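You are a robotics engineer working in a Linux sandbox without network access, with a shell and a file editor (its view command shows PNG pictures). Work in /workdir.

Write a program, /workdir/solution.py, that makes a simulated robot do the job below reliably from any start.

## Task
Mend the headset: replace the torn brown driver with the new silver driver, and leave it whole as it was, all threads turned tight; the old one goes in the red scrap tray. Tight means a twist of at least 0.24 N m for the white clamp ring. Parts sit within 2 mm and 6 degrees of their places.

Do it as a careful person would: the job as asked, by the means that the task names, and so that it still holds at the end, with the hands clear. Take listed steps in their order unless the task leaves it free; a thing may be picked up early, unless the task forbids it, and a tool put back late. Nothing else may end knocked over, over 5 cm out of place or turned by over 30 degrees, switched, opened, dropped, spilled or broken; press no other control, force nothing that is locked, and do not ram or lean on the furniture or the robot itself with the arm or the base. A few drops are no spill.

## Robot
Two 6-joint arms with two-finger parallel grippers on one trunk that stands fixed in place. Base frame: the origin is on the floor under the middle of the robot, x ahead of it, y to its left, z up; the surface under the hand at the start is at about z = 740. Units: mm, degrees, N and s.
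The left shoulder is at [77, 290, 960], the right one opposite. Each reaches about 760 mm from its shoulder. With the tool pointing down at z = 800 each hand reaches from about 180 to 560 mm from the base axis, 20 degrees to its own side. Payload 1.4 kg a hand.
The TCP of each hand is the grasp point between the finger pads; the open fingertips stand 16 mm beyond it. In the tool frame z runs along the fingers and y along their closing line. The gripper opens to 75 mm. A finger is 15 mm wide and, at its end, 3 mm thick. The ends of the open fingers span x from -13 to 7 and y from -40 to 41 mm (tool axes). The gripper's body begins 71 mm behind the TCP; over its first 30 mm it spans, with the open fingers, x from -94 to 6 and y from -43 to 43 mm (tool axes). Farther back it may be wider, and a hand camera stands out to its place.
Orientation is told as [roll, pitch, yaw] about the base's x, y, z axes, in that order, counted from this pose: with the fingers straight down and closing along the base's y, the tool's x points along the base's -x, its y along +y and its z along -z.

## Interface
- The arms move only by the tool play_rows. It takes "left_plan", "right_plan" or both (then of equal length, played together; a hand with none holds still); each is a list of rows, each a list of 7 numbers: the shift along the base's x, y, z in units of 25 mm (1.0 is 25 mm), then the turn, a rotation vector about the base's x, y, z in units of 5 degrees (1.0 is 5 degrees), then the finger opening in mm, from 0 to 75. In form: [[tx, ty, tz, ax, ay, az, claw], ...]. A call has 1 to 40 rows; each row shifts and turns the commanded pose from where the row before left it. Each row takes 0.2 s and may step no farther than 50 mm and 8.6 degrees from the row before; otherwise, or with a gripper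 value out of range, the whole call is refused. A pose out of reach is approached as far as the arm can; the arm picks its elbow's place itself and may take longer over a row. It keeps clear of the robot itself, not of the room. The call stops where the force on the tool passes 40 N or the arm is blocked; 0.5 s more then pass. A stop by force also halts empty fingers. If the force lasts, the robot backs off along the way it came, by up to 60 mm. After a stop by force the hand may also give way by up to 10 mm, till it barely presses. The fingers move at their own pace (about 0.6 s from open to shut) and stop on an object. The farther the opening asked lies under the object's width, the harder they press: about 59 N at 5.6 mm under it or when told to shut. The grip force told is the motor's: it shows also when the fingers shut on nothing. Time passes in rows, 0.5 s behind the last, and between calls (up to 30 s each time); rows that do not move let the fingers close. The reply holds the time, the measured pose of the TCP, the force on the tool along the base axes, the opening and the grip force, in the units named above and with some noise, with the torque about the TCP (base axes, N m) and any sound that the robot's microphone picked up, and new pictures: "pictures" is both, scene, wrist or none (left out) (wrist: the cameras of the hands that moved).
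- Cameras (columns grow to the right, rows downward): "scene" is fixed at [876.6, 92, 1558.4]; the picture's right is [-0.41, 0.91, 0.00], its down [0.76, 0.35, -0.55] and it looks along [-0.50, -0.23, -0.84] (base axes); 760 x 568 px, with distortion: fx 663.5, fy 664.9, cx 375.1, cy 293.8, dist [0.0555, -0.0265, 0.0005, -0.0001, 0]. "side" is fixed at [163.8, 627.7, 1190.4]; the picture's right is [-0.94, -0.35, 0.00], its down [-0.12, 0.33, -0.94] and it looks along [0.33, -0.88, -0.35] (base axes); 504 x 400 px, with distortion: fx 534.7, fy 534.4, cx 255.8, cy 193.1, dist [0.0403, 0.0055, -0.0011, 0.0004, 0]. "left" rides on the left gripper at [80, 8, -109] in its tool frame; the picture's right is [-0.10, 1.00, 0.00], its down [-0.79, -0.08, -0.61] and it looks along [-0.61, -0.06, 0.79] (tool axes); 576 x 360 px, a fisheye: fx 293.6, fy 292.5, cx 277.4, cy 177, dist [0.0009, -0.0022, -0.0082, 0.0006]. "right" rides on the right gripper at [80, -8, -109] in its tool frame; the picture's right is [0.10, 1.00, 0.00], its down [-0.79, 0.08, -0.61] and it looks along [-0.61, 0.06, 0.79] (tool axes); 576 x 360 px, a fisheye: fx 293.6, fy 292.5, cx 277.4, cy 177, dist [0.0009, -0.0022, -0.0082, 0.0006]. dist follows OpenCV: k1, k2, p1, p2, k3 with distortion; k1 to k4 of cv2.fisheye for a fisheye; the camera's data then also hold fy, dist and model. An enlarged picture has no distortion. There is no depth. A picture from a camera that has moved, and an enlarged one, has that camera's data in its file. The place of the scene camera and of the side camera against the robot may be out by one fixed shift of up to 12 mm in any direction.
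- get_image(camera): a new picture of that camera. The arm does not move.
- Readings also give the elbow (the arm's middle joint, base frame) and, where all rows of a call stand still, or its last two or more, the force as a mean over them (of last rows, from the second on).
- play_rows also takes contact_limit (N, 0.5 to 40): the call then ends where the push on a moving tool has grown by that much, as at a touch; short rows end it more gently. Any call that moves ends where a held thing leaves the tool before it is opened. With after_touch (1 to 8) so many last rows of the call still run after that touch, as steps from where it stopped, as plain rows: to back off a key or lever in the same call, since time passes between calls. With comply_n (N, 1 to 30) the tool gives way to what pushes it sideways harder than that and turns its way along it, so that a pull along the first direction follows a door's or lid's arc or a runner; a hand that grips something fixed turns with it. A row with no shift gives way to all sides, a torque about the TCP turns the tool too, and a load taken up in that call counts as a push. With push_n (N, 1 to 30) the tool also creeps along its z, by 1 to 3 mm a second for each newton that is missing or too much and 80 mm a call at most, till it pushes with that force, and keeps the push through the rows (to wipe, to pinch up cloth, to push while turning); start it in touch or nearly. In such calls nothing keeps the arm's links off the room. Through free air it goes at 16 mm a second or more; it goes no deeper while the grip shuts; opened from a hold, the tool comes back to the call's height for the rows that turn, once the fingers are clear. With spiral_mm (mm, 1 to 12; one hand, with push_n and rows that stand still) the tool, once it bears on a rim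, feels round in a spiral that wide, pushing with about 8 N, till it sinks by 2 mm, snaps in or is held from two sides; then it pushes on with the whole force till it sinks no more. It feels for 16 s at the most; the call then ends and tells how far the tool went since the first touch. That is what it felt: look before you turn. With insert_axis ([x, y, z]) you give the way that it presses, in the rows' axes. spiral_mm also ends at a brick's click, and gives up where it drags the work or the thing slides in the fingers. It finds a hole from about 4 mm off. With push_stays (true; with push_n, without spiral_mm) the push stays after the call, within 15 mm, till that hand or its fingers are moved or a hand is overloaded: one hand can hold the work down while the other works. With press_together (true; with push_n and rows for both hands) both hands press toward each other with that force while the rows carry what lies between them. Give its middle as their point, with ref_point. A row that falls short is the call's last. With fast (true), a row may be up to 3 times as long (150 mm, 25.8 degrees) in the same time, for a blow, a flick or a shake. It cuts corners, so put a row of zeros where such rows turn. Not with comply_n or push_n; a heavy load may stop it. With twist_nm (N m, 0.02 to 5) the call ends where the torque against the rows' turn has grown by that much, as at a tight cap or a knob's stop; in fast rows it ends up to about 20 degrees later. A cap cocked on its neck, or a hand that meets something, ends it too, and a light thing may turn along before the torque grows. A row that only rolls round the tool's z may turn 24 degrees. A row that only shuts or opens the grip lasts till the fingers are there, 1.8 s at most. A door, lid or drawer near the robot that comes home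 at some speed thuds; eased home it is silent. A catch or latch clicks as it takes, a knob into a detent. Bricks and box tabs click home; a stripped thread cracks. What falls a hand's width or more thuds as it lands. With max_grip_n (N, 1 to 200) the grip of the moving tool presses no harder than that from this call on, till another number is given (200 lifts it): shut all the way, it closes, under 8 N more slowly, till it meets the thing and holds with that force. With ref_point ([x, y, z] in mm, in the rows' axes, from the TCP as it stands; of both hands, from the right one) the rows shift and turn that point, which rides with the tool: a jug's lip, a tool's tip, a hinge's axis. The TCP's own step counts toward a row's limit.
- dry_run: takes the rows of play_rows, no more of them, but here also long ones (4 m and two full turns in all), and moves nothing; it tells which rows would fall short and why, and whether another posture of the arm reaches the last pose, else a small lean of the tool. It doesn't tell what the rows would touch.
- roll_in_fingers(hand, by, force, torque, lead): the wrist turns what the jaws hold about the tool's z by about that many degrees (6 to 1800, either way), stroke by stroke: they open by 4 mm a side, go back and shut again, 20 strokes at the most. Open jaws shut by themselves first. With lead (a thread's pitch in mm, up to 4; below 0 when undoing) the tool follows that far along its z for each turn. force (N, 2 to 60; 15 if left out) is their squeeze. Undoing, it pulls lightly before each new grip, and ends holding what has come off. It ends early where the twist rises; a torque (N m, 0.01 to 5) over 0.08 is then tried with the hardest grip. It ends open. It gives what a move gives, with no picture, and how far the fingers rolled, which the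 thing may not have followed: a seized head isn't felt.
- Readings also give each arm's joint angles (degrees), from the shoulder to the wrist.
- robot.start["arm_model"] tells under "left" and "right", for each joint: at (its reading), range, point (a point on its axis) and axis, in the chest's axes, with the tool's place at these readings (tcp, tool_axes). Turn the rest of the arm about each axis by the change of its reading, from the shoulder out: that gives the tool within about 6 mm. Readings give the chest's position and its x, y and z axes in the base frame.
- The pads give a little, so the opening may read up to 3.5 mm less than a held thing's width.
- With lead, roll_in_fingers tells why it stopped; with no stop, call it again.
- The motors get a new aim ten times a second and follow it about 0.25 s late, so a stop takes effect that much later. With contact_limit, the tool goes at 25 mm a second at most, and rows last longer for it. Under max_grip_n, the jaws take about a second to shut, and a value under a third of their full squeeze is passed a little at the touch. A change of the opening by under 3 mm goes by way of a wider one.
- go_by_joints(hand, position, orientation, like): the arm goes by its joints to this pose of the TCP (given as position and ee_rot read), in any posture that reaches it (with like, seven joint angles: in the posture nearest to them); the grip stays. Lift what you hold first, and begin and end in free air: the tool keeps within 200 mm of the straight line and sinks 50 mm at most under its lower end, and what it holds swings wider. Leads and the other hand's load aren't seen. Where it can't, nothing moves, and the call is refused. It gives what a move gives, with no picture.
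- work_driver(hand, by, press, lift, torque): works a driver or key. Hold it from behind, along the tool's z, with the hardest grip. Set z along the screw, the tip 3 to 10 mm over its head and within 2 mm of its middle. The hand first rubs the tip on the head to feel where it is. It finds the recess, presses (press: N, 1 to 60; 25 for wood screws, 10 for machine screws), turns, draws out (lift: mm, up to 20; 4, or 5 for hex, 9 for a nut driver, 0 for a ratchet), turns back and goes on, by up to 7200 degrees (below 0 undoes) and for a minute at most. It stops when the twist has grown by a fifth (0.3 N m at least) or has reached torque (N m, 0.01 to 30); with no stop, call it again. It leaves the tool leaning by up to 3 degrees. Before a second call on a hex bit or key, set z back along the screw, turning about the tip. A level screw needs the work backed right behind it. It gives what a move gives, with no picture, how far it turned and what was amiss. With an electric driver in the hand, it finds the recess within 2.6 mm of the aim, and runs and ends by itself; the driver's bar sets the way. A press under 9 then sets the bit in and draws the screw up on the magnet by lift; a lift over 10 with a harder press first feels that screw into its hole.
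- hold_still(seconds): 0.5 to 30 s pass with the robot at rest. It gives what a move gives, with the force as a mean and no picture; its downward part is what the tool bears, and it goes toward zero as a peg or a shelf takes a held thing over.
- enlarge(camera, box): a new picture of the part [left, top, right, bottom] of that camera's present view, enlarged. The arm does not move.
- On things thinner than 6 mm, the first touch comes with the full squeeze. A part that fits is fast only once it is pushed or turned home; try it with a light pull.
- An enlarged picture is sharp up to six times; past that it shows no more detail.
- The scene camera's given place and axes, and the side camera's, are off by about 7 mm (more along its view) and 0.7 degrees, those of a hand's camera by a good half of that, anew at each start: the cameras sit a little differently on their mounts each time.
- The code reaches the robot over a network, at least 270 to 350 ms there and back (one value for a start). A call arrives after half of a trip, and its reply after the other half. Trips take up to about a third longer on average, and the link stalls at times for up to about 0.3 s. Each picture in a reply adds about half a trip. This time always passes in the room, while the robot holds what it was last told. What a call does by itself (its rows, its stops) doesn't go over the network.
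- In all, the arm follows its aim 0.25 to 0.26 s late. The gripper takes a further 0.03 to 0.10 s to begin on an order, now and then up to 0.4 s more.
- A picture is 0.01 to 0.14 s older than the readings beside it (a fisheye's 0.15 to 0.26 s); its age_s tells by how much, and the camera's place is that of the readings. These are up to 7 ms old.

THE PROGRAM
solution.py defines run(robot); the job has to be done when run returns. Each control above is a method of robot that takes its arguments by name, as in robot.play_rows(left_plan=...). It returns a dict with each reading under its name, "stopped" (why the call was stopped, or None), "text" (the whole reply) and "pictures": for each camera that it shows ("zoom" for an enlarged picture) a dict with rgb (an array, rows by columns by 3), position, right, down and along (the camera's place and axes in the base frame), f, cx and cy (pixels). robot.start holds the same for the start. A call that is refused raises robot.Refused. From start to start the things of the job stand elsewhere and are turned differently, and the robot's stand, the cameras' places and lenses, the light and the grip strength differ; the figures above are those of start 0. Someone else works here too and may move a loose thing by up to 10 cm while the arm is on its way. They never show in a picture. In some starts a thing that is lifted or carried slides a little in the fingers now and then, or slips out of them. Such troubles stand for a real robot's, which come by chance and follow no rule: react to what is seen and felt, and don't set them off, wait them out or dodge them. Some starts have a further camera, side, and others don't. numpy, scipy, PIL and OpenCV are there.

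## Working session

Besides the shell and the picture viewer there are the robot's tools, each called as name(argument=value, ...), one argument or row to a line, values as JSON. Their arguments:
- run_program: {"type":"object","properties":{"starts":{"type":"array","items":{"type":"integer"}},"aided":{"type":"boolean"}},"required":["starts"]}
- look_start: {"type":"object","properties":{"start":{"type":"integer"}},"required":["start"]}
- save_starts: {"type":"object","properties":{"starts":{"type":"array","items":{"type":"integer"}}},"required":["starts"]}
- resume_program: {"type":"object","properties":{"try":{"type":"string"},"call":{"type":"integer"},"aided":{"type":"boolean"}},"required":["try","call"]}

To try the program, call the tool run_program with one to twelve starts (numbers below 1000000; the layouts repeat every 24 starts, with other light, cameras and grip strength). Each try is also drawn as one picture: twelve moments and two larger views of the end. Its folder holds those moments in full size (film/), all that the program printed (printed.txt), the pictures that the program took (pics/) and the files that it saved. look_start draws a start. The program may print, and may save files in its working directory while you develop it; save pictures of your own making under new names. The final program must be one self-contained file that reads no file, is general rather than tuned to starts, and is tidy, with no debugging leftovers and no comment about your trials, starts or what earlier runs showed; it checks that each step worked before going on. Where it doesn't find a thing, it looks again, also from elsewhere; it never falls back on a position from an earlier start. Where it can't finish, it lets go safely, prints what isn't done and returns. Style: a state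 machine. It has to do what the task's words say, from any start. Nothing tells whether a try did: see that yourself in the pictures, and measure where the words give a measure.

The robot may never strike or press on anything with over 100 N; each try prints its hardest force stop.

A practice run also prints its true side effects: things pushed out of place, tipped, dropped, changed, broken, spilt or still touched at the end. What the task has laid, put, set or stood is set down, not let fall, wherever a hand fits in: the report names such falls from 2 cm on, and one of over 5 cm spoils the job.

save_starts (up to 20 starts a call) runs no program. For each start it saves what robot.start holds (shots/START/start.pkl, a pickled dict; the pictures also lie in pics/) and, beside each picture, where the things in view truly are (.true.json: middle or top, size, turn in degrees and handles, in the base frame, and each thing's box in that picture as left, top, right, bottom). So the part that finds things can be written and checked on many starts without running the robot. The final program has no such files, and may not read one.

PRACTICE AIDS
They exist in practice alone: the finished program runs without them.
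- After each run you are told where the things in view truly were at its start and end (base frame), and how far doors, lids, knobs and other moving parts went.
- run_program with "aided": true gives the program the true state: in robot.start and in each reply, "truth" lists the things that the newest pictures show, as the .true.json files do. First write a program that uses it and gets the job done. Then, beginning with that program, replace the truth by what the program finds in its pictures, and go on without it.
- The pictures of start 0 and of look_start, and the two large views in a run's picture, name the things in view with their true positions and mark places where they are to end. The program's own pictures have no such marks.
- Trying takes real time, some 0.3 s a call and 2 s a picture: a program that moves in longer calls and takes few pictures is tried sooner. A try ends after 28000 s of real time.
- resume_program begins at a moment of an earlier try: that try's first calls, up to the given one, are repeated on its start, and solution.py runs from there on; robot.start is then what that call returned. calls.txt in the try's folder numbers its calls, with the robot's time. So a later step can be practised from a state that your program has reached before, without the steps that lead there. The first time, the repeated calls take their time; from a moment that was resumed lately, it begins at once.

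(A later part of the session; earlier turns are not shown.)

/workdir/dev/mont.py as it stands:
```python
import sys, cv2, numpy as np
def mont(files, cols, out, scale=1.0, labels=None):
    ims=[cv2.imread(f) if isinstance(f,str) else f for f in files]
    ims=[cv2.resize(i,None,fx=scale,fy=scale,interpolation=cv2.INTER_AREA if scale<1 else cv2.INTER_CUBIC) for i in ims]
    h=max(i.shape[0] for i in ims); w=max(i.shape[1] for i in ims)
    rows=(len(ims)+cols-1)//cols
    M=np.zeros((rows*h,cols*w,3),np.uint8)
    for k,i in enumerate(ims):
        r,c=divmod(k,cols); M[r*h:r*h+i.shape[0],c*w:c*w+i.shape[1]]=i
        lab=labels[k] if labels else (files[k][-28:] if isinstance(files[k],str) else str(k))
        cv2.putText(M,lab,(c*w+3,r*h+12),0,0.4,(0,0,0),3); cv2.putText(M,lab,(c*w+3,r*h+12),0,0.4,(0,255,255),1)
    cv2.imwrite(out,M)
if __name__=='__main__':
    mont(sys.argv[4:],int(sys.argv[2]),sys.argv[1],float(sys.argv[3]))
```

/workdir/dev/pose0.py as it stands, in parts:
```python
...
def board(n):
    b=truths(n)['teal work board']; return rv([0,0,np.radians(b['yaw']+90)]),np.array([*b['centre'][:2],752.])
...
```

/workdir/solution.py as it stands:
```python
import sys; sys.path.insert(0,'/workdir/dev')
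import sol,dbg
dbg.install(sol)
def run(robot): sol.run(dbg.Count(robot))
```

```bash
cd /workdir/dev; head -40 ../runs/030_start0/printed.txt; ls ../runs/030_start0/ | head -60; cat vm.py
```

```text
get bearings
    [5] look l  tip=[-134.4   67.4  209.6] rpy=[-2.3 -2.  -0.7] jump=[-2.2 27.7 -1.5] n=[521, 540] w=74.9
    [7] look r  tip=[-122.5 -193.2  234.3] rpy=[-3.   0.9  2. ] jump=[ 2.9 25.  -1.3] n=[643, 645] w=75.0
    [10] look l  tip=[-135.2  230.7  217.8] rpy=[  1.5 -11.7 -29.4] jump=[5.  2.8 2.8] n=[459, 458] w=74.9
    [11] look r  tip=[-137.6 -334.5  210.7] rpy=[  1.5 -10.8  38.6] jump=[-7.4  4.8 -1.9] n=[353, 349] w=75.0
    [12] look l  tip=[-135.3  230.6  217.5] rpy=[  1.5 -11.7 -29.4] jump=[-0.  -0.2 -0.2] n=[448, 447] w=74.9
take pad off
    [16] look l  tip=[78.3 62.1 81.7] rpy=[ -0.9 -12.2 -23.6] jump=[-2.5 -3.  -0.7] n=[263] w=40.0
    [20] descend () {'above': 21.5} ok=True steps=2 tip-goal=[ 0.6 -1.1 22.9]
    [21] look l  tip=[79.4 63.  67.7] rpy=[ -0.3 -11.9 -23.5] jump=[-0.2  0.  -0.1] n=[252] w=40.0
    [24] descend () {'above': 16.0} ok=True steps=2 tip-goal=[-0.5 -0.9 15.6]
    [30] descend () {'stall': 3} ok=True steps=6 tip-goal=[-0.1 -0.3  0.1]
    [33] look l  tip=[78.9 64.1 44.5] rpy=[ -0.1 -11.9 -23.7] jump=[-0.2 -0.1 -0.2] n=[220] w=18.9
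    [39] look l  tip=[73.6 67.  67.4] rpy=[  0.2  -9.8 -23.8] jump=[-0.5 -0.1 -1.1] n=[240] w=18.6
    [41] descend () {'stall': 4} ok=False steps=1 tip-goal=[-5.6  2.4 22.8]
  setback: the ear pad is not off
take pad off
    [47] look l  tip=[79.2 64.8 76.8] rpy=[  0.1 -11.9 -23.8] jump=[ 0.5 -0.1  1. ] n=[256] w=40.1
    [52] descend () {'above': 21.5} ok=True steps=3 tip-goal=[-0.7 -0.7 20.4]
    [53] look l  tip=[79.4 64.6 65.9] rpy=[  0.3 -12.5 -23.7] jump=[-0.6 -1.6  0.5] n=[247] w=40.1
    [56] descend () {'above': 16.0} ok=True steps=2 tip-goal=[ 0.1 -0.5 17.4]
    [62] descend () {'stall': 3} ok=True steps=6 tip-goal=[-0.  -0.1 -0.1]
    [65] look l  tip=[80.1 67.  44.6] rpy=[  0.1 -12.7 -23.9] jump=[ 0.4  1.3 -0.4] n=[218] w=18.6
    [71] look l  tip=[74.7 69.3 68.2] rpy=[  0.1 -10.7 -23.8] jump=[-0.4 -0.7 -1. ] n=[243] w=18.4
    [73] descend () {'stall': 4} ok=False steps=1 tip-goal=[-5.1  2.  23.7]
  setback: the ear pad is not off
take pad off
    [79] look l  tip=[80.2 67.4 77.3] rpy=[  0.3 -12.2 -23.4] jump=[0.6 1.1 1.2] n=[265] w=40.6
    [84] descend () {'above': 21.5} ok=True steps=4 tip-goal=[ 1.3  0.  21.2]
    [85] look l  tip=[81.6 66.9 66.5] rpy=[  0.2 -12.8 -23.4] jump=[0.2 0.3 0.3] n=[250] w=40.6
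    [87] descend () {'above': 16.0} ok=True steps=1 tip-goal=[-0.6  1.6 16.7]
    [92] descend () {'stall': 3} ok=True steps=5 tip-goal=[-0.   0.1  0. ]
    [95] look l  tip=[80.3 66.7 44.7] rpy=[  0.1 -12.7 -23.5] jump=[ 0.1  0.1 -0.3] n=[229] w=18.9
    [101] look l  tip=[74.7 69.5 68.1] rpy=[  0.4 -10.7 -23.5] jump=[-0.7 -0.3 -1.1] n=[248] w=18.5
    [103] descend () {'stall': 4} ok=False steps=1 tip-goal=[-4.6  2.2 23.8]
  setback: the ear pad is not off
take pad off
    [109] look l  tip=[81.6 66.7 78.6] rpy=[  0.4 -12.3 -23.5] jump=[ 0.6 -0.4  0.9] n=[241] w=40.4
    [116] descend () {'above': 21.5} ok=True steps=4 tip-goal=[ 0.7 -0.7 20.4]
    [117] look l  tip=[88.  63.  65.6] rpy=[  0.  -12.2 -23.3] jump=[0.1 0.4 0.3] n=[214] w=40.4
calls.txt
film
film.png
pics
printed.txt
solution.py
v0005w.pkl
v0007w.pkl
v0010w.pkl
v0011w.pkl
v0012w.pkl
v0013z.pkl
v0016w.pkl
v0017z.pkl
v0021w.pkl
v0022z.pkl
v0033w.pkl
v0034z.pkl
v0039w.pkl
v0040z.pkl
v0047w.pkl
v0048z.pkl
v0053w.pkl
v0054z.pkl
v0065w.pkl
v0066z.pkl
v0071w.pkl
v0072z.pkl
v0079w.pkl
v0080z.pkl
v0085w.pkl
v0086z.pkl
v0095w.pkl
v0096z.pkl
v0101w.pkl
v0102z.pkl
v0109w.pkl
v0110z.pkl
v0117w.pkl
v0118z.pkl
v0129w.pkl
v0130z.pkl
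v0138w.pkl
v0139z.pkl
v0141w.pkl
v0142z.pkl
v0154w.pkl
v0155z.pkl
v0159w.pkl
v0160z.pkl
v0166w.pkl
v0167z.pkl
v0170w.pkl
v0171z.pkl
v0182w.pkl
v0183z.pkl
v0187w.pkl
v0188z.pkl
v0194w.pkl
v0195z.pkl
import sys,glob,pickle,cv2
from mont import mont
fs=[f for a in sys.argv[3:] for f in sorted(glob.glob('/workdir/runs/'+a+'.pkl'))]
mont([cv2.imdecode(pickle.load(open(f,'rb'))['png'],1) for f in fs],int(sys.argv[1]),'/workdir/dev/m.png',float(sys.argv[2]),[f[14:-4].replace('_start','s') for f in fs])
```

```bash
cd /workdir/dev; python3 vm.py 3 0.6 '030_start0/v0017z' '030_start0/v0034z' '030_start0/v0039w' '030_start0/v0040z' '030_start4/v0153z' '030_start4/v0182z'
```

```text
(no output)
```

View /workdir/dev/m.png

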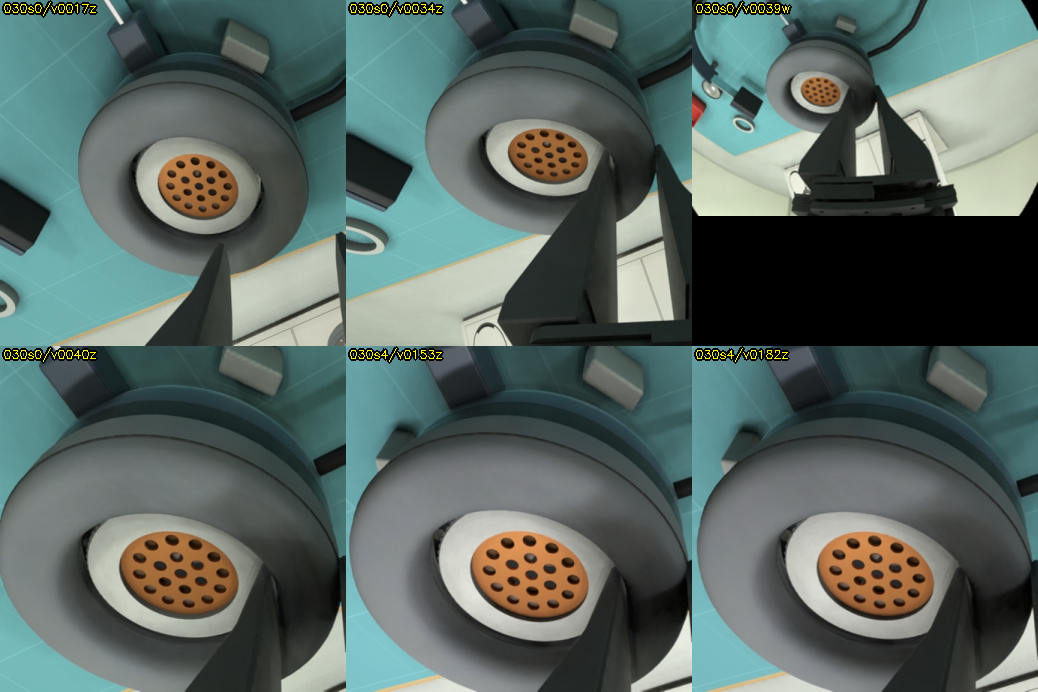

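```bash
cd /workdir/runs; ls; for d in 00[3-9]* 01*; do echo "== $d $(wc -l < $d/solution.py) $(grep -ci pad $d/solution.py)"; done | head -50
```

```text
003_start23
004_start0
005_start0
006_start0
007_start0
008_start0
009_start0
010_start0
011_start14
011_start3
011_start5
012_start0
013_start0
013_start7
014_start0
014_start7
015_start0
015_start7
016_start0
016_start7
017_start0
018_start0
018_start7
019_start0
020_start0
021_start0
022_start0
023_start0
024_start0
025_start0
026_start0
027_start0
028_start2
028_start4
028_start5
028_start9
029_start5
030_start0
030_start4
== 003_start23 16 0
== 004_start0 30 0
== 005_start0 14 0
== 006_start0 23 0
== 007_start0 23 0
== 008_start0 13 0
== 009_start0 14 0
== 010_start0 13 0
== 011_start14 14 0
== 011_start3 14 0
== 011_start5 14 0
== 012_start0 16 0
== 013_start0 22 0
== 013_start7 22 0
== 014_start0 19 0
== 014_start7 19 0
== 015_start0 19 0
== 015_start7 19 0
== 016_start0 19 0
== 016_start7 19 0
== 017_start0 14 0
== 018_start0 17 0
== 018_start7 17 0
== 019_start0 14 0
```

```bash
cd /workdir/runs; for d in 004* 005* 006* 007* 008*; do echo "== $d"; cat $d/solution.py; echo "-- printed"; head -c 2500 $d/printed.txt; done
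```

```text
== 004_start0
import sys; sys.path.insert(0,'/workdir/dev')
from lib0 import *
def run(robot):
    print(robot.start['truth'])
    L=Arm(robot,'left'); S=robot.start['pictures']
    cup=np.array([497,95,0.])
    r=L.go(cup+[-20,0,900],tool(-25,15),pictures='wrist'); print(r['text'])
    L.by([0,0,0],still=2)
    L.by([0,0,0],still=2)
    for i in range(3): L.by([1,0,0],still=1)
    for i in range(3): L.by([-1,0,0],still=1)
    for i in range(3): L.by([0,0,1],still=1)
    for i in range(3): L.by([0,0,-1],still=1)
    for i in range(3): L.by([0,1,0],still=1)
    for i in range(3): L.by([0,-1,0],still=1)
    r=L.go(cup+[0,0,850],tool(-25,15),still=2,pictures='wrist')
    c=r['pictures']['left']
    zoom(robot,'left',c,cup+[0,0,795],110,'cup')
    r=L.go(cup+[-60,0,880],tool(0,0),still=2,pictures='wrist')
    c=r['pictures']['left']
    zoom(robot,'side',S['side'],L.p+[20,0,20],60,'side_open')
    zoom(robot,'scene',S['scene'],L.p+[20,0,20],60,'scene_open')
    r=L.go(claw=40,still=3,pictures='wrist')
    zoom(robot,'left',c,L.p,100,'f40')
    r=L.go(claw=0,still=3,pictures='wrist')
    zoom(robot,'left',c,L.p,50,'f0')
    r=L.go(L.cp,tool(-90,0),claw=40,still=2,pictures='wrist')
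    zoom(robot,'side',S['side'],L.p+[0,0,20],60,'side_90')
    r=L.go(L.cp,tool(80,0),claw=40,still=2,pictures='wrist')
    zoom(robot,'side',S['side'],L.p+[0,0,20],60,'side_m90')
-- printed
[{'name': 'new silver driver', 'centre': [424.0, -84.0, 760.0], 'size': [40.0, 40.0, 16.0], 'yaw': -74.0, 'tilt': 0, 'foot_top_z': [752.0, 768.0]}, {'name': 'copper grille', 'centre': [497.0, 95.0, 789.0], 'size': [45.0, 45.0, 6.0], 'yaw': -90.0, 'tilt': 0, 'foot_top_z': [786.0, 792.0]}, {'name': 'white clamp ring', 'centre': [497.0, 95.0, 787.0], 'size': [54.0, 53.0, 15.0], 'yaw': -90.0, 'tilt': 0, 'foot_top_z': [779.0, 794.0]}, {'name': 'grey ear pad', 'centre': [497.0, 95.0, 793.0], 'size': [95.0, 93.0, 29.0], 'yaw': -90.0, 'tilt': 0, 'foot_top_z': [778.0, 807.0]}, {'name': 'torn brown driver', 'centre': [497.0, 95.0, 783.0], 'size': [40.0, 40.0, 16.0], 'yaw': -90.0, 'tilt': 0, 'foot_top_z': [774.0, 791.0]}, {'name': 'scrap', 'top': [395.0, -215.0, 756.0], 'size': [104.0, 79.0], 'yaw': -90.0}, {'name': 'one-ear headset', 'centre': [437.0, 97.0, 768.0], 'size': [275.0, 212.0, 33.0], 'yaw': -90.0, 'tilt': 0, 'foot_top_z': [752.0, 785.0]}, {'name': 'red scrap tray', 'centre': [395.0, -215.0, 763.0], 'size': [110.0, 85.0, 22.0], 'yaw': -90.0, 'tilt': 0, 'foot_top_z': [752.0, 774.0]}, {'name': 'teal work board', 'centre': [435.0, 65.0, 756.0], 'size': [800.0, 320.0, 32.0], 'yaw': -90.0, 'tilt': 0, 'foot_top_z': [740.0, 772.0]}]
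go         t=2.4 left p=[470.5  95.  902.3] rpy=[  0.1 -14.6 -24.8] err=[-6.5  0.   2.3] [0.26 0.32 0.23] F=[-3.5  0.8 -0.9] T=[0.   0.05 0.04] w=74.9 ff=0.1 stop=None
t: 2.4
left_position: [470.5, 95.0, 902.3]
left_ee_rot: [0.1, -14.6, -24.8]
left_force: [-3.5, 0.8, -0.9]
left_wrist_torque: [0.0, 0.05, 0.04]
left_gripper_width: 74.9
left_finger_force: 0.1
left_joint angles: [26.6, 39.8, 0.0, 67.7, 57.8, 90.6, 1.7]
left_elbow: [228.2, 211.5, 1162.4]
right_position: [310.2, -120.4, 1002.1]
right_ee_rot: [0.7, -0.1, 0.3]
right_force: [0.1, 0.2, -0.1]
right_wrist_torque: [0.01, 0.0, -0.01]
right_gripper_width: 75.0
right_finger_force: 0.1
right_joint angles: [31.2, 15.9, 0.0, 81.4, 82.2, 89.5, 30.9]
right_elbow: [137.7, -253.4, 1215.0]
left joints allow a turn about the tool's z of: [120.0, -120.0]
chest position: [-0.1, 0.1, 960.0]
chest axes: [[1.0, 0.0, 0.0], [0.0, 1.0, 0.0], [0.0, 0.0, 1.0]]
go         t=3.9 left p=[471.3  95.  902.3] rpy=[  0.2 -14.7 -24.8] err=[-5.7  0.   2.3] [0.3  0.19 0.25] F=[-3.8  1.5 -0.2] T=[0.06 0.03 0.02] w=74.9 ff=0.1 stop=None
go         t=5.4 left p=[471.5  95.1 902.4] rpy=[  0.2 -14.7 -24.8] err=[-5.5  0.1  2.4] [0.3  0.19 0.25] F=[-4.2  1.7  0. ] T=[0.02 0.01 0.04] w=74.9 ff=0.1 stop=None
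go         t== 005_start0
import sys; sys.path.insert(0,'/workdir/dev')
from lib0 import *
def run(robot):
    L=Arm(robot,'left'); Rr=Arm(robot,'right'); S=robot.start['pictures']
    L.go([380,290,830],tool(0,0),still=3)
    for w in (75,50,25):
        r=L.go(claw=w,still=4,pictures='wrist'); c=r['pictures']['left']
        for s in (-1,1):
            zoom(robot,'left',c,L.p+L.R@[6,s*(w/2+2),2],48,f'tip{w}_{s}')
    # profile of the left fingers from the right camera
    L.go([400,130,860],tool(0,0),claw=40,still=3,pictures='wrist')
    r=Rr.go([400,-10,800],tool(90,25),claw=75,still=3,pictures='wrist'); c=r['pictures']['right']
    zoom(robot,'right',c,L.p+[10,-20,10],60,'prof')
    zoom(robot,'side',S['side'],L.p+[10,0,10],36,'prof_side')
-- printed
go         t=3.4 left p=[377.4 288.  830.1] rpy=[0.2 0.4 0.2] err=[-2.6 -2.   0.1] [0.2 0.4 0.2] F=[-1.7 -0.7 -0.1] T=[ 0.01  0.03 -0.02] w=74.9 ff=0.0 stop=None
go         t=5.1 left p=[377.4 288.  830.1] rpy=[0.2 0.4 0.2] err=[-2.6 -2.   0.1] [0.2 0.4 0.2] F=[-1.5  0.5  1.7] T=[0.01 0.06 0.03] w=74.9 ff=0.1 stop=None
go         t=8.3 left p=[378.  288.8 830. ] rpy=[0.  0.3 0.3] err=[-2.  -1.2  0. ] [-0.   0.3  0.3] F=[-1.9 -0.9  0.6] T=[ 0.01 -0.03  0.04] w=50.1 ff=0.0 stop=None
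go         t=11.6 left p=[378.  289.1 829.5] rpy=[0.1 0.4 0.1] err=[-2.  -0.9 -0.5] [0.1 0.4 0.1] F=[-2.4  0.2  1. ] T=[0.   0.   0.06] w=25.1 ff=0.0 stop=None
go         t=15.6 left p=[399.8 131.3 861.4] rpy=[-0.5 -0.3 -0.1] err=[-0.2  1.3  1.4] [-0.5 -0.3 -0.1] F=[-3.6  2.3  0.5] T=[-0.06 -0.03 -0.06] w=40.0 ff=0.1 stop=None
go         t=20.9 right p=[399.4 -13.  802.3] rpy=[  0.2 -24.5  89.2] err=[-0.6 -3.   2.3] [-0.5   0.19 -0.72] F=[-1.5 -1.4  0.9] T=[-0.01  0.03 -0.05] w=75.0 ff=0.1 stop=None
== 006_start0
import sys; sys.path.insert(0,'/workdir/dev')
from lib1 import *
def run(robot):
    Rb,O=board(0); L=Hand(robot,'left',Rb,O); S=robot.start['pictures']
    L.look(c=robot.start['pictures']['left'])
    L.to([-50,240,70],tool(0,12)); L.calib(); L.look()
    L.shake(); L.look()
    L.to([-50,240,15],claw=45); L.look(); L.shake(); L.look()
    L.fix([-50,240,10]); L.look()
    r=L.by([0,0,-25],contact_limit=5,step=2); print(r['text'],list(r)); L.look()
    L.by([0,0,0],still=3); L.by([0,0,-3],still=3); L.look(); L.by([0,0,-3],still=3); L.look()
    L.by([0,0,40],still=3); L.look()
    L.to([-20,150,100],claw=40)
    yaw=-25; side=rv([0,0,np.radians(yaw)])@[0,1,0]
    g=CUP+side*38
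    L.to(g+[0,0,80],tool(yaw,12)); L.look(); L.shake(); L.look()
    L.to(g+[0,0,62]); L.look(); L.fix(); L.look(); L.zoom(CUP+[0,0,45],130,'a')
    L.to(g+[0,0,44],step=5); L.look(); L.fix(); L.look()
    L.go(claw=0,still=5); L.look(); L.zoom(CUP+[0,0,45],130,'b'); L.tr(); L.save('grip')
    for i in range(6):
        r=L.by([0,0,4],still=2,step=2); L.look(); L.tr()
    print(r['text'])
    zoom(robot,'side',S['side'],O+CUP+[0,0,50],45,'c')
-- printed
look       t=0.0 tip=[-133.88   61.51  205.98] rpy=[-2.75 -2.05 -0.92] jump=[ -0.68 -11.17  -5.12] dp=[ -0.68 -11.17  -5.12] dR=[-2.27 -2.02 -0.66] n=(588, 443) sd=[0.25 0.21 0.18]
go         t=4.0 tip=[-49.5 239.   71.6] rpy=[  0.1 -12.3   0.4] err=[ 0.4 -1.1  1.5] [ 0.1 -0.3  0.4] F=[-0.3 -0.8  0.4] T=[ 0.02  0.03 -0.02] w=74.9 ff=0.0  
calib left [ 0.54 -0.1   0.42] [-0.24 -3.73  3.98] (196, 144)
look       t=None tip=[-47.33 249.04  79.21] rpy=[  1.39 -12.88   0.1 ] jump=[ 2.14 10.09  7.65] dp=[ 1.46 -1.08  2.53] dR=[-0.97 -2.58 -0.71] n=(375, 307) sd=[0.11 0.13 0.11]
Traceback (most recent call last):
  File "solution.py", line 7, in run
    L.shake(); L.look()
    ~~~~~~~^^
  File "/workdir/dev/lib1.py", line 49, in shake
    K=Kin(s.rb.start0 if hasattr(s.rb,'start0') else pickle.load(open('/workdir/shots/0/start.pkl','rb')),s.h); q=s.q[K.idx]; J=K.fk(q)[2]
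  File "/workdir/dev/kin.py", line 9, in __init__
    m=start['arm_model'][hand]; s.idx=[0,1,3,4,5,6]
      ~~~~~^^^^^^^^^^^^^
TypeError: 'function' object is not subscriptable
== 007_start0
import sys; sys.path.insert(0,'/workdir/dev')
from lib1 import *
def run(robot):
    Rb,O=board(0); L=Hand(robot,'left',Rb,O); S=robot.start['pictures']
    L.look(c=robot.start['pictures']['left'])
    L.to([-50,240,70],tool(0,12)); L.calib(); L.look()
    L.shake(); L.look()
    L.to([-50,240,15],claw=45); L.look(); L.shake(); L.look()
    L.fix([-50,240,10]); L.look()
    r=L.by([0,0,-25],contact_limit=5,step=2); print(r['text'],list(r)); L.look()
    L.by([0,0,0],still=3); L.by([0,0,-3],still=3); L.look(); L.by([0,0,-3],still=3); L.look()
    L.by([0,0,40],still=3); L.look()
    L.to([-20,150,100],claw=40)
    yaw=-25; side=rv([0,0,np.radians(yaw)])@[0,1,0]
    g=CUP+side*38
    L.to(g+[0,0,80],tool(yaw,12)); L.look(); L.shake(); L.look()
    L.to(g+[0,0,62]); L.look(); L.fix(); L.look(); L.zoom(CUP+[0,0,45],130,'a')
    L.to(g+[0,0,44],step=5); L.look(); L.fix(); L.look()
    L.go(claw=0,still=5); L.look(); L.zoom(CUP+[0,0,45],130,'b'); L.tr(); L.save('grip')
    for i in range(6):
        r=L.by([0,0,4],still=2,step=2); L.look(); L.tr()
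    print(r['text'])
    zoom(robot,'side',S['side'],O+CUP+[0,0,50],45,'c')
-- printed
look       t=0.0 tip=[-133.88   61.51  205.98] rpy=[-2.75 -2.05 -0.92] jump=[ -0.68 -11.17  -5.12] dp=[ -0.68 -11.17  -5.12] dR=[-2.27 -2.02 -0.66] n=(588, 443) sd=[0.25 0.21 0.18]
go         t=4.0 tip=[-48.1 239.2  73.3] rpy=[  0.1 -12.3   0.3] err=[ 1.8 -0.8  3.2] [ 0.1 -0.3  0.3] F=[ 0.1 -0.8  0.6] T=[ 0.03  0.03 -0.02] w=74.9 ff=0.0  
calib left [ 0.56 -0.1   0.43] [-0.24 -3.68  3.99] (196, 145)
look       t=7.4 tip=[-46.   249.55  80.64] rpy=[  1.41 -12.94   0.08] jump=[ 2.27 10.19  7.58] dp=[ 1.59 -0.97  2.46] dR=[-0.95 -2.65 -0.72] n=(382, 328) sd=[0.11 0.13 0.1 ]
shake      t=12.3 tip=[-49.2 249.5  77.3] rpy=[  1.4 -12.5  -0.2] err=[-1.5 -0.7 -0.3] [0.1 0.1 0.1] F=[-0.7 -0.7  0.3] T=[0.01 0.01 0.01] w=74.9 ff=0.1  
look       t=13.3 tip=[-49.15 249.34  76.81] rpy=[  1.25 -12.6   -0.17] jump=[ 0.05 -0.2  -0.52] dp=[ 1.64 -1.18  1.94] dR=[-1.13 -2.7  -0.7 ] n=(382, 332) sd=[0.1  0.13 0.1 ]
go         t=16.2 tip=[-46.5 243.3  20.2] rpy=[  0.4 -12.6  -0.1] err=[3.3 3.2 5.2] [ 0.4 -0.6 -0. ] F=[0.3 0.4 1. ] T=[ 0.03  0.01 -0.01] w=44.6 ff=0.1  
look       t=17.2 tip=[-46.05 245.39  20.23] rpy=[  0.67 -12.59   0.11] jump=[0.6  2.06 0.02] dp=[2.24 0.88 1.96] dR=[-0.9  -2.7  -0.37] n=(330, 283) sd=[0.06 0.1  0.07]
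shake      t=22.0 tip=[-49.9 241.9  14. ] rpy=[  0.2 -11.8   0.2] err=[-0.5 -0.2 -1. ] [-0.1  0.2 -0.1] F=[ 0.4  0.3 -0.2] T=[-0.03 -0.02 -0.01] w=44.6 ff=0.0  
look       t=23.0 tip=[-49.95 240.39  13.71] rpy=[ -0.02 -11.79   0.02] jump=[ 0.   -1.47 -0.3 ] dp=[ 2.24 -0.59  1.66] dR=[-1.09 -2.7  -0.59] n=(331, 287) sd=[0.05 0.09 0.06]
fix        t=25.4 tip=[-48.4 240.6  13.4] rpy=[ -0.  -12.2   0.1] err=[1.  0.4 2.4] [-0.  -0.2  0.1] F=[ 0.  -0.4  1.1] T=[-0.01  0.02  0.02] w=44.6 ff=0.0  
fix        t=26.7 tip=[-48.7 240.3  11.6] rpy=[ -0.  -12.4   0. ] err=[2.2 0.7 4. ] [-0.  -0.4  0. ] F=[ 0.5 -1.4  0.3] T=[-0.01  0.03  0.03] w=44.6 ff=0.1  
fix        t=27.9 tip=[-49.9 239.8  10.2] rpy=[ -0.  -12.4  -0.1] err=[2.3 0.5 4.2] [-0.  -0.4 -0.1] F=[ 0.7 -0.1  0.8] T=[-0.02  0.03 -0.03] w=44.6 ff=0.0  
fixed [-49.89 239.79  10.22] e [-0.11  0.21 -0.22]
look       t=28.8 tip=[-50.05 240.39  10.43] rpy=[  0.01 -12.34   0.02] jump=[-0.05  0.59  0.2 ] dp=[2.19 0.   1.87] dR=[-1.06 -2.64 -0.49] n=(318, 272) sd=[0.05 0.09 0.06]
go         t=32.5 tip=[-50.  241.    2.2] rpy=[  0.  -12.3   0.1] err=[ 2.2  1.1 21. ] [-0.  -0.4  0. ] F=[2.  0.6 2.1] T=[-0.02  0.02  0.02] w=44.6 ff=0.1 stopped in row 8 (left hand): the force on the tool changed by as much as w== 008_start0
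import sys; sys.path.insert(0,'/workdir/dev')
from lib1 import *
def run(robot):
    rb,L,S=resume(robot,69,'/workdir/runs/007_start0/grip_left.pkl'); L.cp=L.p.copy(); L.cR=L.R.copy()
    L.by([0,0,50],still=2); L.shake(); L.look()
    L.zoom(L.tip+[-15,-35,-5],140,'a')
    L.to([-50,290,100],tool(0,12)); L.look(); L.to([-50,290,35]); L.look(); L.tr()
    L.by([0,0,-30],contact_limit=3,step=2); L.look(); L.tr()
    L.go(claw=36,still=3); L.by([0,0,70],still=1); L.tr()
    L.to(CUP+[-30,14,110],tool(-25,12),claw=75); L.look(); L.zoom(CUP+[0,0,30],70,'b')
    L.to(CUP+[0,0,55]); L.shake(); L.look(); L.zoom(CUP+[0,0,30],110,'c')
    zoom(rb,'side',S['side'],L.O+CUP+[0,0,30],34,'d')
    L.to(CUP+[0,0,33]); L.look(); L.fix(); L.look(); L.save('ring')
-- printed
go t=111.0 tip=[ 75.1  66.6 100.1] yaw=-24.6 err=[-0.6 -0.4 -5.5] -0.1 F=[-0.9  0.  -1.3] T=[ 0.   -0.03 -0.01] w=18.0 ff=59.4 
shake t=114.6 tip=[ 77.3  68.2 108.6] yaw=-25.0 err=[0. 0. 0.] 0.0 F=[-2.   0.6 -0.7] T=[0.02 0.02 0.02] w=18.0 ff=58.8 
look tip=[ 77.3  68.  108. ] rpy=[  0.2 -11.  -25. ] dp=[ 0.2 -3.7 -0.3] n=232
go t=120.5 tip=[-47.2 288.1 105.6] yaw=0.2 err=[ 2.7 -2.   5.6] 0.2 F=[3.4 0.3 0.1] T=[0.02 0.09 0.01] w=18.0 ff=59.4 
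look tip=[-46.1 291.7 107.8] rpy=[  1.1 -13.3  -0. ] dp=[ 1.4 -0.1  1.9] n=243
go t=124.3 tip=[-44.5 289.8  46.8] yaw=-0.0 err=[ 5.1 -0.3 11.8] 0.0 F=[0.2 0.3 1.2] T=[0.02 0.07 0.02] w=18.0 ff=59.3 
look tip=[-43.7 290.4  47. ] rpy=[  0.7 -13.3   0. ] dp=[2.2 0.5 2.2] n=214
   truth grille[64 31 37] -90/0 ring[64 31 35] -93/0 pad[-43 252  42] -64/1 torn[64 31 31] -90/0 headset[ 4 33 16] -90/0
go t=130.4 tip=[-45.5 290.6  20. ] yaw=0.1 err=[ 3.3 -0.1  0. ] 0.1 F=[-0.7 -0.5 -0.4] T=[ 0.04 -0.04 -0.02] w=18.0 ff=58.9 stopped in row 15 (left hand): the force on the tool changed by as much as was asked; the commanded pose now lies on the row's line, as far along as the tool got
look tip=[-45.4 290.1  19.9] rpy=[  0.6 -13.1   0.1] dp=[2.2 0.4 2.1] n=214
   truth grille[64 31 37] -90/0 ring[64 31 35] -93/0 pad[-45 252  15] -64/1 torn[64 31 31] -90/0 headset[ 4 33 16] -90/0
go t=134.3 tip=[-45.5 289.9  19.9] yaw=0.2 err=[ 3.3 -0.6  0. ] 0.1 F=[-0.8  0.  -0.3] T=[0.06 0.   0.03] w=35.9 ff=0.1 
go t=135.9 tip=[-49.8 289.5  84.1] yaw=0.3 err=[-0.7 -0.9 -5.7] 0.2 F=[-0.1 -0.5 -0.8] T=[ 0.07 -0.03  0.02] w=35.9 ff=0.1 
   truth grille[64 31 37] -90/0 ring[64 31 35] -93/0 pad[-45 252  15] -64/0 torn[64 31 31] -90/0 headset[ 4 33 16] -90/0
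go t=139.8 tip=[ 34.1  45.5 112.1] yaw=-24.8 err=[1.9 1.6 2. ] 0.2 F=[-3.9  2.7 -0.6] T=[ 0.   -0.04  0.  ] w=75.1 ff=0.0 
look tip=[ 32.9  42.8 110.5] rpy=[ -1.4 -12.6 -24.5] dp=[ 1.  -2.2  0.4] n=308
go t=144.1 tip=[62.1 30.3 57.3] yaw=-24.6 err=[0.1 0.5 2.3] 0.3 F=[-3.5  2.2 -0.6] T=[-0.03  0.04  0.  ] w=75.1 ff=0.1 
shake t=147.7 tip=[63.  29.4 54.2] yaw=-24.7 err=[0. 0. 0.] 0.0 F=[ 0.7 -1.1  0.4] T=[ 0.03  0.01 -0.01] w=75.1 ff=0.2 
look tip=[62.4 29.1 53.7] rpy=[ -0.2 -12.4 -24.9] dp=[ 0.4 -2.5 -0.1] n=236
go t=152.0 tip=[65.8 26.7 43.1] yaw=-24.9 err=[ 3.5 -3.1 10.1] 0.0 F=[ 0.6 -0.4  0.8] T=[ 0.02  0.03 -0.04] w=75.1 ff=0.0 
look tip=[66.1 27.3 43.6] rpy=[ -0.2 -13.3 -24.9] dp=[ 0.8 -2.   0.5] n=223
fixed 3 e [-0.13 -0.12 -0.27]
look tip=[61.9 29.1 33.3] rpy=[ -0.3 -13.2 -24.8] dp=[ 0.6 -3
```

```bash
cd /workdir/runs; tail -c 5200 007_start0/printed.txt | cut -c1-330
```

```text
2  
fix        t=81.4 tip=[77.1 64.7 41.8] rpy=[ -0.4 -12.5 -24.9] err=[-1.9 -2.6 25.1] [-0.5 -0.3  0.1] F=[-3.4  1.1  0.1] T=[-0.05 -0.03  0.01] w=40.1 ff=0.4  
fix        t=82.7 tip=[78.  64.5 43.3] rpy=[ -0.4 -12.5 -24.9] err=[-2.  -2.6 24.4] [-0.5 -0.3  0.1] F=[-4.8  1.6 -1.1] T=[-0.05 -0.03  0.04] w=40.1 ff=0.0  
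fixed [77.97 64.48 43.3 ] e [ 0.09 -0.05  0.7 ]
look       t=83.7 tip=[78.01 64.27 43.49] rpy=[ -0.41 -12.46 -24.92] jump=[ 0.04 -0.21  0.09] dp=[ 0.18 -3.25  0.33] dR=[-1.57 -1.76 -0.76] n=(238, 211) sd=[0.15 0.13 0.07]
go         t=86.8 tip=[80.1 63.7 46.2] rpy=[ -0.5 -13.  -24.5] err=[ 0.  -3.1 27.2] [-0.8 -0.7  0.4] F=[-2.1  0.2  0.9] T=[-0.04 -0.02  0.06] w=18.2 ff=59.7  
look       t=87.8 tip=[80.26 63.5  46.26] rpy=[ -0.49 -13.01 -24.4 ] jump=[ 0.14 -0.2   0.16] dp=[ 0.32 -3.45  0.49] dR=[-1.56 -1.83 -0.64] n=(237, 214) sd=[0.15 0.12 0.07]
   truth [('grille', [64.0, 28.0, 37.0], -91.0, 0), ('ring', [64.0, 28.0, 35.0], -92.0, 0), ('pad', [64.0, 29.0, 42.0], -89.0, 1), ('torn', [64.0, 28.0, 31.0], -91.0, 0), ('headset', [4.0, 32.0, 16.0], -91.0, 0)]
SAVED grip t 87.8
go         t=91.3 tip=[80.  64.  46.3] rpy=[ -0.5 -12.9 -24.5] err=[-0.2 -2.6 23.1] [-0.8 -0.6  0.3] F=[-2.2  0.2  0.5] T=[-0.02 -0.03  0.03] w=18.2 ff=58.6  
look       t=92.3 tip=[80.   63.94 46.03] rpy=[ -0.49 -12.87 -24.58] jump=[-0.04 -0.07 -0.23] dp=[ 0.29 -3.52  0.26] dR=[-1.55 -1.79 -0.72] n=(231, 214) sd=[0.16 0.13 0.07]
   truth [('grille', [64.0, 28.0, 37.0], -91.0, 0), ('ring', [64.0, 28.0, 35.0], -92.0, 0), ('pad', [64.0, 29.0, 42.0], -89.0, 1), ('torn', [64.0, 28.0, 31.0], -91.0, 0), ('headset', [4.0, 32.0, 16.0], -91.0, 0)]
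go         t=94.9 tip=[79.9 63.8 46.6] rpy=[ -0.5 -12.8 -24.6] err=[-0.3 -2.8 19.7] [-0.8 -0.5  0.3] F=[-3.   1.2 -1.7] T=[-0.01 -0.05  0.07] w=18.2 ff=58.9  
look       t=96.0 tip=[79.91 64.01 46.74] rpy=[ -0.51 -12.76 -24.58] jump=[0.03 0.26 0.11] dp=[ 0.32 -3.26  0.37] dR=[-1.56 -1.77 -0.72] n=(236, 210) sd=[0.16 0.14 0.07]
   truth [('grille', [64.0, 29.0, 37.0], -91.0, 0), ('ring', [64.0, 29.0, 35.0], -92.0, 0), ('pad', [64.0, 29.0, 43.0], -89.0, 1), ('torn', [64.0, 29.0, 31.0], -91.0, 0), ('headset', [4.0, 32.0, 16.0], -91.0, 0)]
go         t=98.6 tip=[79.3 64.5 49.1] rpy=[ -0.5 -12.6 -24.6] err=[-0.9 -2.3 18.1] [-0.7 -0.3  0.3] F=[-1.5  0.9 -1.3] T=[-0.01 -0.07  0.02] w=18.2 ff=58.9  
look       t=99.6 tip=[79.22 64.3  48.74] rpy=[ -0.51 -12.52 -24.6 ] jump=[-0.04 -0.23 -0.4 ] dp=[ 0.28 -3.49 -0.03] dR=[-1.55 -1.74 -0.74] n=(236, 213) sd=[0.17 0.14 0.08]
   truth [('grille', [64.0, 29.0, 37.0], -91.0, 0), ('ring', [64.0, 29.0, 35.0], -92.0, 0), ('pad', [63.0, 29.0, 45.0], -89.0, 1), ('torn', [64.0, 29.0, 31.0], -91.0, 0), ('headset', [4.0, 32.0, 16.0], -91.0, 0)]
go         t=102.7 tip=[78.4 64.6 50. ] rpy=[ -0.5 -12.2 -24.6] err=[-1.6 -2.  15.4] [-0.5 -0.1  0.3] F=[-1.4 -0.6 -1.4] T=[-0.05 -0.08  0.05] w=18.2 ff=59.2  
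look       t=103.7 tip=[78.41 64.68 50.09] rpy=[ -0.51 -12.23 -24.58] jump=[-0.04 -0.05 -0.04] dp=[ 0.24 -3.54 -0.07] dR=[-1.55 -1.74 -0.72] n=(238, 207) sd=[0.16 0.13 0.08]
   truth [('grille', [64.0, 29.0, 37.0], -91.0, 0), ('ring', [64.0, 29.0, 35.0], -92.0, 0), ('pad', [62.0, 30.0, 47.0], -89.0, 1), ('torn', [64.0, 29.0, 31.0], -91.0, 0), ('headset', [4.0, 32.0, 16.0], -91.0, 0)]
go         t=106.6 tip=[77.  65.6 53. ] rpy=[ -0.5 -11.7 -24.7] err=[-2.9 -1.  14.4] [-0.3  0.4  0.2] F=[-1.5  0.2 -0.5] T=[-0.03 -0.08  0.03] w=18.2 ff=59.2  
look       t=107.6 tip=[76.92 65.58 52.99] rpy=[ -0.52 -11.71 -24.71] jump=[-0.08 -0.05 -0.1 ] dp=[ 0.16 -3.59 -0.16] dR=[-1.55 -1.72 -0.75] n=(252, 229) sd=[0.17 0.13 0.08]
   truth [('grille', [63.0, 29.0, 37.0], -91.0, 0), ('ring', [63.0, 29.0, 35.0], -92.0, 0), ('pad', [61.0, 31.0, 49.0], -89.0, 2), ('torn', [63.0, 29.0, 31.0], -91.0, 0), ('headset', [4.0, 32.0, 16.0], -91.0, 0)]
go         t=110.6 tip=[76.2 65.8 56.1] rpy=[ -0.5 -11.3 -24.7] err=[-3.5 -0.8 13.6] [-0.2  0.8  0.2] F=[-1.7  0.2 -1.1] T=[-0.05 -0.01 -0.02] w=18.2 ff=59.1  
look       t=111.7 tip=[76.06 66.14 56.02] rpy=[ -0.54 -11.33 -24.7 ] jump=[-0.26  0.31 -0.16] dp=[-0.1  -3.28 -0.32] dR=[-1.59 -1.73 -0.73] n=(251, 228) sd=[0.17 0.13 0.08]
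   truth [('grille', [63.0, 29.0, 37.0], -91.0, 0), ('ring', [63.0, 29.0, 35.0], -92.0, 0), ('pad', [60.0, 31.0, 53.0], -89.0, 2), ('torn', [63.0, 29.0, 31.0], -91.0, 0), ('headset', [4.0, 32.0, 16.0], -91.0, 0)]
t: 110.6
left_position: [510.3, 134.7, 822.8]
left_ee_rot: [0.2, -9.1, -24.1]
left_force: [-1.7, 0.2, -1.1]
left_mean force: [-2.98, 0.93, -1.37]
left_wrist_torque: [-0.05, -0.01, -0.02]
left_gripper_width: 18.2
left_finger_force: 59.1
left_joint angles: [20.4, 55.1, 0.0, 58.7, 57.1, 89.6, -3.7]
left_elbow: [280.9, 216.1, 1110.8]
right_position: [310.1, -120.4, 1002.1]
right_ee_rot: [0.7, -0.1, 0.3]
right_force: [-0.1, 0.1, 0.1]
right_mean force: [-0.64, -0.13, -0.2]
right_wrist_torque: [-0.04, 0.0, 0.01]
right_gripper_width: 75.0
right_finger_force: 0.0
right_joint angles: [31.2, 15.9, 0.0, 81.4, 82.2, 89.5, 30.9]
right_elbow: [137.7, -253.4, 1215.0]
left joints allow a turn about the tool's z of: [110.0, -120.0]
chest position: [-0.1, 0.1, 960.0]
chest axes: [[1.0, 0.0, 0.0], [0.0, 1.0, 0.0], [0.0, 0.0, 1.0]]
```

View /workdir/runs/030_start0/film.png

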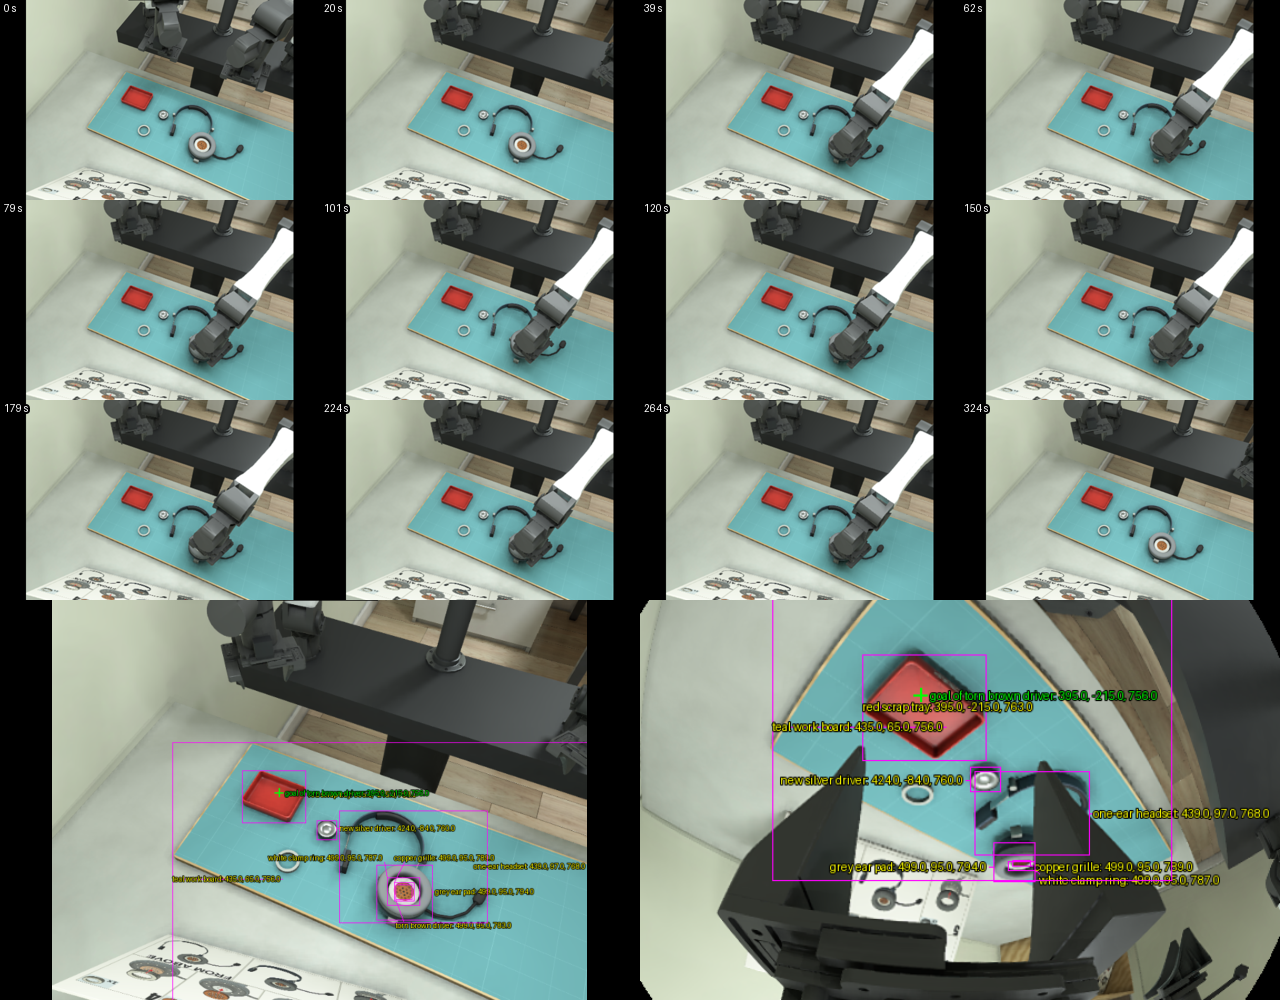

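```bash
cd /workdir/runs; sed -n 28,46p 030_start0/calls.txt | cut -c1-260; grep -n "truth" 007_start0/printed.txt | head -3 | cut -c1-300; sed -n '/t=7[0-9]\./p' 007_start0/printed.txt | cut -c1-200
```

```text
28 43.2 s play_rows
29 44.2 s play_rows
30 45.2 s play_rows
31 46.2 s play_rows
32 49.6 s play_rows
33 50.6 s play_rows
34 51.5 s enlarge
35 54.1 s play_rows
36 55.2 s play_rows
37 56.3 s play_rows
38 57.3 s play_rows
39 58.3 s play_rows
40 59.2 s enlarge
41 60.6 s play_rows
42 61.6 s play_rows
43 63.4 s play_rows
44 64.6 s play_rows
45 66.2 s play_rows
46 67.9 s play_rows
37:stopped in row 8 (left hand): the force on the tool changed by as much as was asked; the commanded pose now lies on the row's line, as far along as the tool got ['stopped', 'text', 't', 'left_position', 'left_ee_rot', 'left_force', 'left_wrist_torque', 'left_gripper_width', 'left_finger_force', '
73:   truth [('grille', [64.0, 28.0, 37.0], -91.0, 0), ('ring', [64.0, 28.0, 35.0], -92.0, 0), ('pad', [64.0, 29.0, 42.0], -89.0, 1), ('torn', [64.0, 28.0, 31.0], -91.0, 0), ('headset', [4.0, 32.0, 16.0], -91.0, 0)]
77:   truth [('grille', [64.0, 28.0, 37.0], -91.0, 0), ('ring', [64.0, 28.0, 35.0], -92.0, 0), ('pad', [64.0, 29.0, 42.0], -89.0, 1), ('torn', [64.0, 28.0, 31.0], -91.0, 0), ('headset', [4.0, 32.0, 16.0], -91.0, 0)]
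look       t=70.8 tip=[77.42 63.59 60.78] rpy=[ -0.38 -12.53 -24.9 ] jump=[-0.38 -1.16  0.16] dp=[ 0.2  -3.43  0.22] dR=[-1.58 -1.85 -0.73] n=(252, 226) sd=[0.17 0.13 0.08]
go         t=73.7 tip=[77.1 63.4 65.5] rpy=[ -0.4 -12.2 -24.9] err=[-1.  -0.9 21.5] [-0.4 -0.1  0. ] F=[-3.3  1.9 -0.4] T=[0. 0. 0.] w=40.1 ff=0.0  
look       t=74.7 tip=[77.1  63.82 65.6 ] rpy=[ -0.39 -12.17 -24.88] jump=[-0.06  0.39  0.02] dp=[ 0.14 -3.04  0.24] dR=[-1.56 -1.78 -0.71] n=(255, 231) sd=[0.19 0.14 0.08]
fix        t=76.5 tip=[79.6 63.1 52.5] rpy=[ -0.4 -12.9 -24.9] err=[ 0.4 -2.1 30.1] [-0.7 -0.6  0.1] F=[-0.9 -0.5  0.6] T=[-0.03  0.08 -0.01] w=40.1 ff=0.1  
fix        t=77.8 tip=[78.  63.9 43.7] rpy=[ -0.4 -12.7 -24.9] err=[ 0.4 -2.7 29.8] [-0.6 -0.5  0.1] F=[-0.3 -1.7  1.5] T=[0.   0.08 0.01] w=40.1 ff=0.0  
fix        t=79.0 tip=[77.9 64.  43.6] rpy=[ -0.4 -12.7 -24.9] err=[ 0.3 -3.2 29.4] [-0.6 -0.5  0.1] F=[ 0.1 -0.3  0.6] T=[0.01 0.05 0.04] w=40.1 ff=0.0  
```

```bash
cd /workdir/dev; cat > raw.py <<'E'
import numpy as np,sys
from lib1 import board
np.set_printoptions(precision=1,suppress=True,linewidth=220)
class Raw:
    def __init__(s,robot,n,h='left'): s.rb=robot; s.Rb,s.O=board(n); s.h=h; s.claw=0
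    def go(s,d=(0,0,0),t=(0,0,0),n=1,still=1,pic='wrist',**k):
        rows=[[*(np.array(d)/25/n),*(np.array(t)/5/n),s.claw]]*n+[[0,0,0,0,0,0,s.claw]]*still
        if pic: k['pictures']=pic
        r=s.rb.play_rows(**{s.h+'_plan':[[float(x) for x in q] for q in rows]},**k); s.r=r
        print(f"t={r['t']:.1f} p={s.Rb.T@(np.array(r[s.h+'_position'])-s.O)} rot={np.array(r[s.h+'_ee_rot'])} F={np.array(r[s.h+'_force'])} T={r[s.h+'_wrist_torque']} w={r[s.h+'_gripper_width']} ff={r[s.h+'_finger_force']} {r['stopped'] or ''} {[l for l in r['text'].splitlines() if 'sound' in l or 'heard' in l]}")
        if pic: s.tr(r)
        return r
    def tr(s,r):
        print('    ',' '.join(f"{t['name'].split()[-1 if 'driver' not in t['name'] else 0]}{s.Rb.T@(np.array(t['centre'])-s.O)}{t['yaw']:.0f}/{t['tilt']}" for t in r.get('truth') or [] if 'centre' in t and any(k in t['name'] for k in ('pad','ring','headset','grille','driver')) and 'leaflet' not in t['name']))
E
cat > /workdir/solution.py <<'E'
import sys; sys.path.insert(0,'/workdir/dev')
from raw import *
def run(robot):
    L=Raw(robot,0)
    L.go()
    for i in range(9): L.go([0,0,4],n=2)
    print(L.r['text'])
E
```

```text
(no output)
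```

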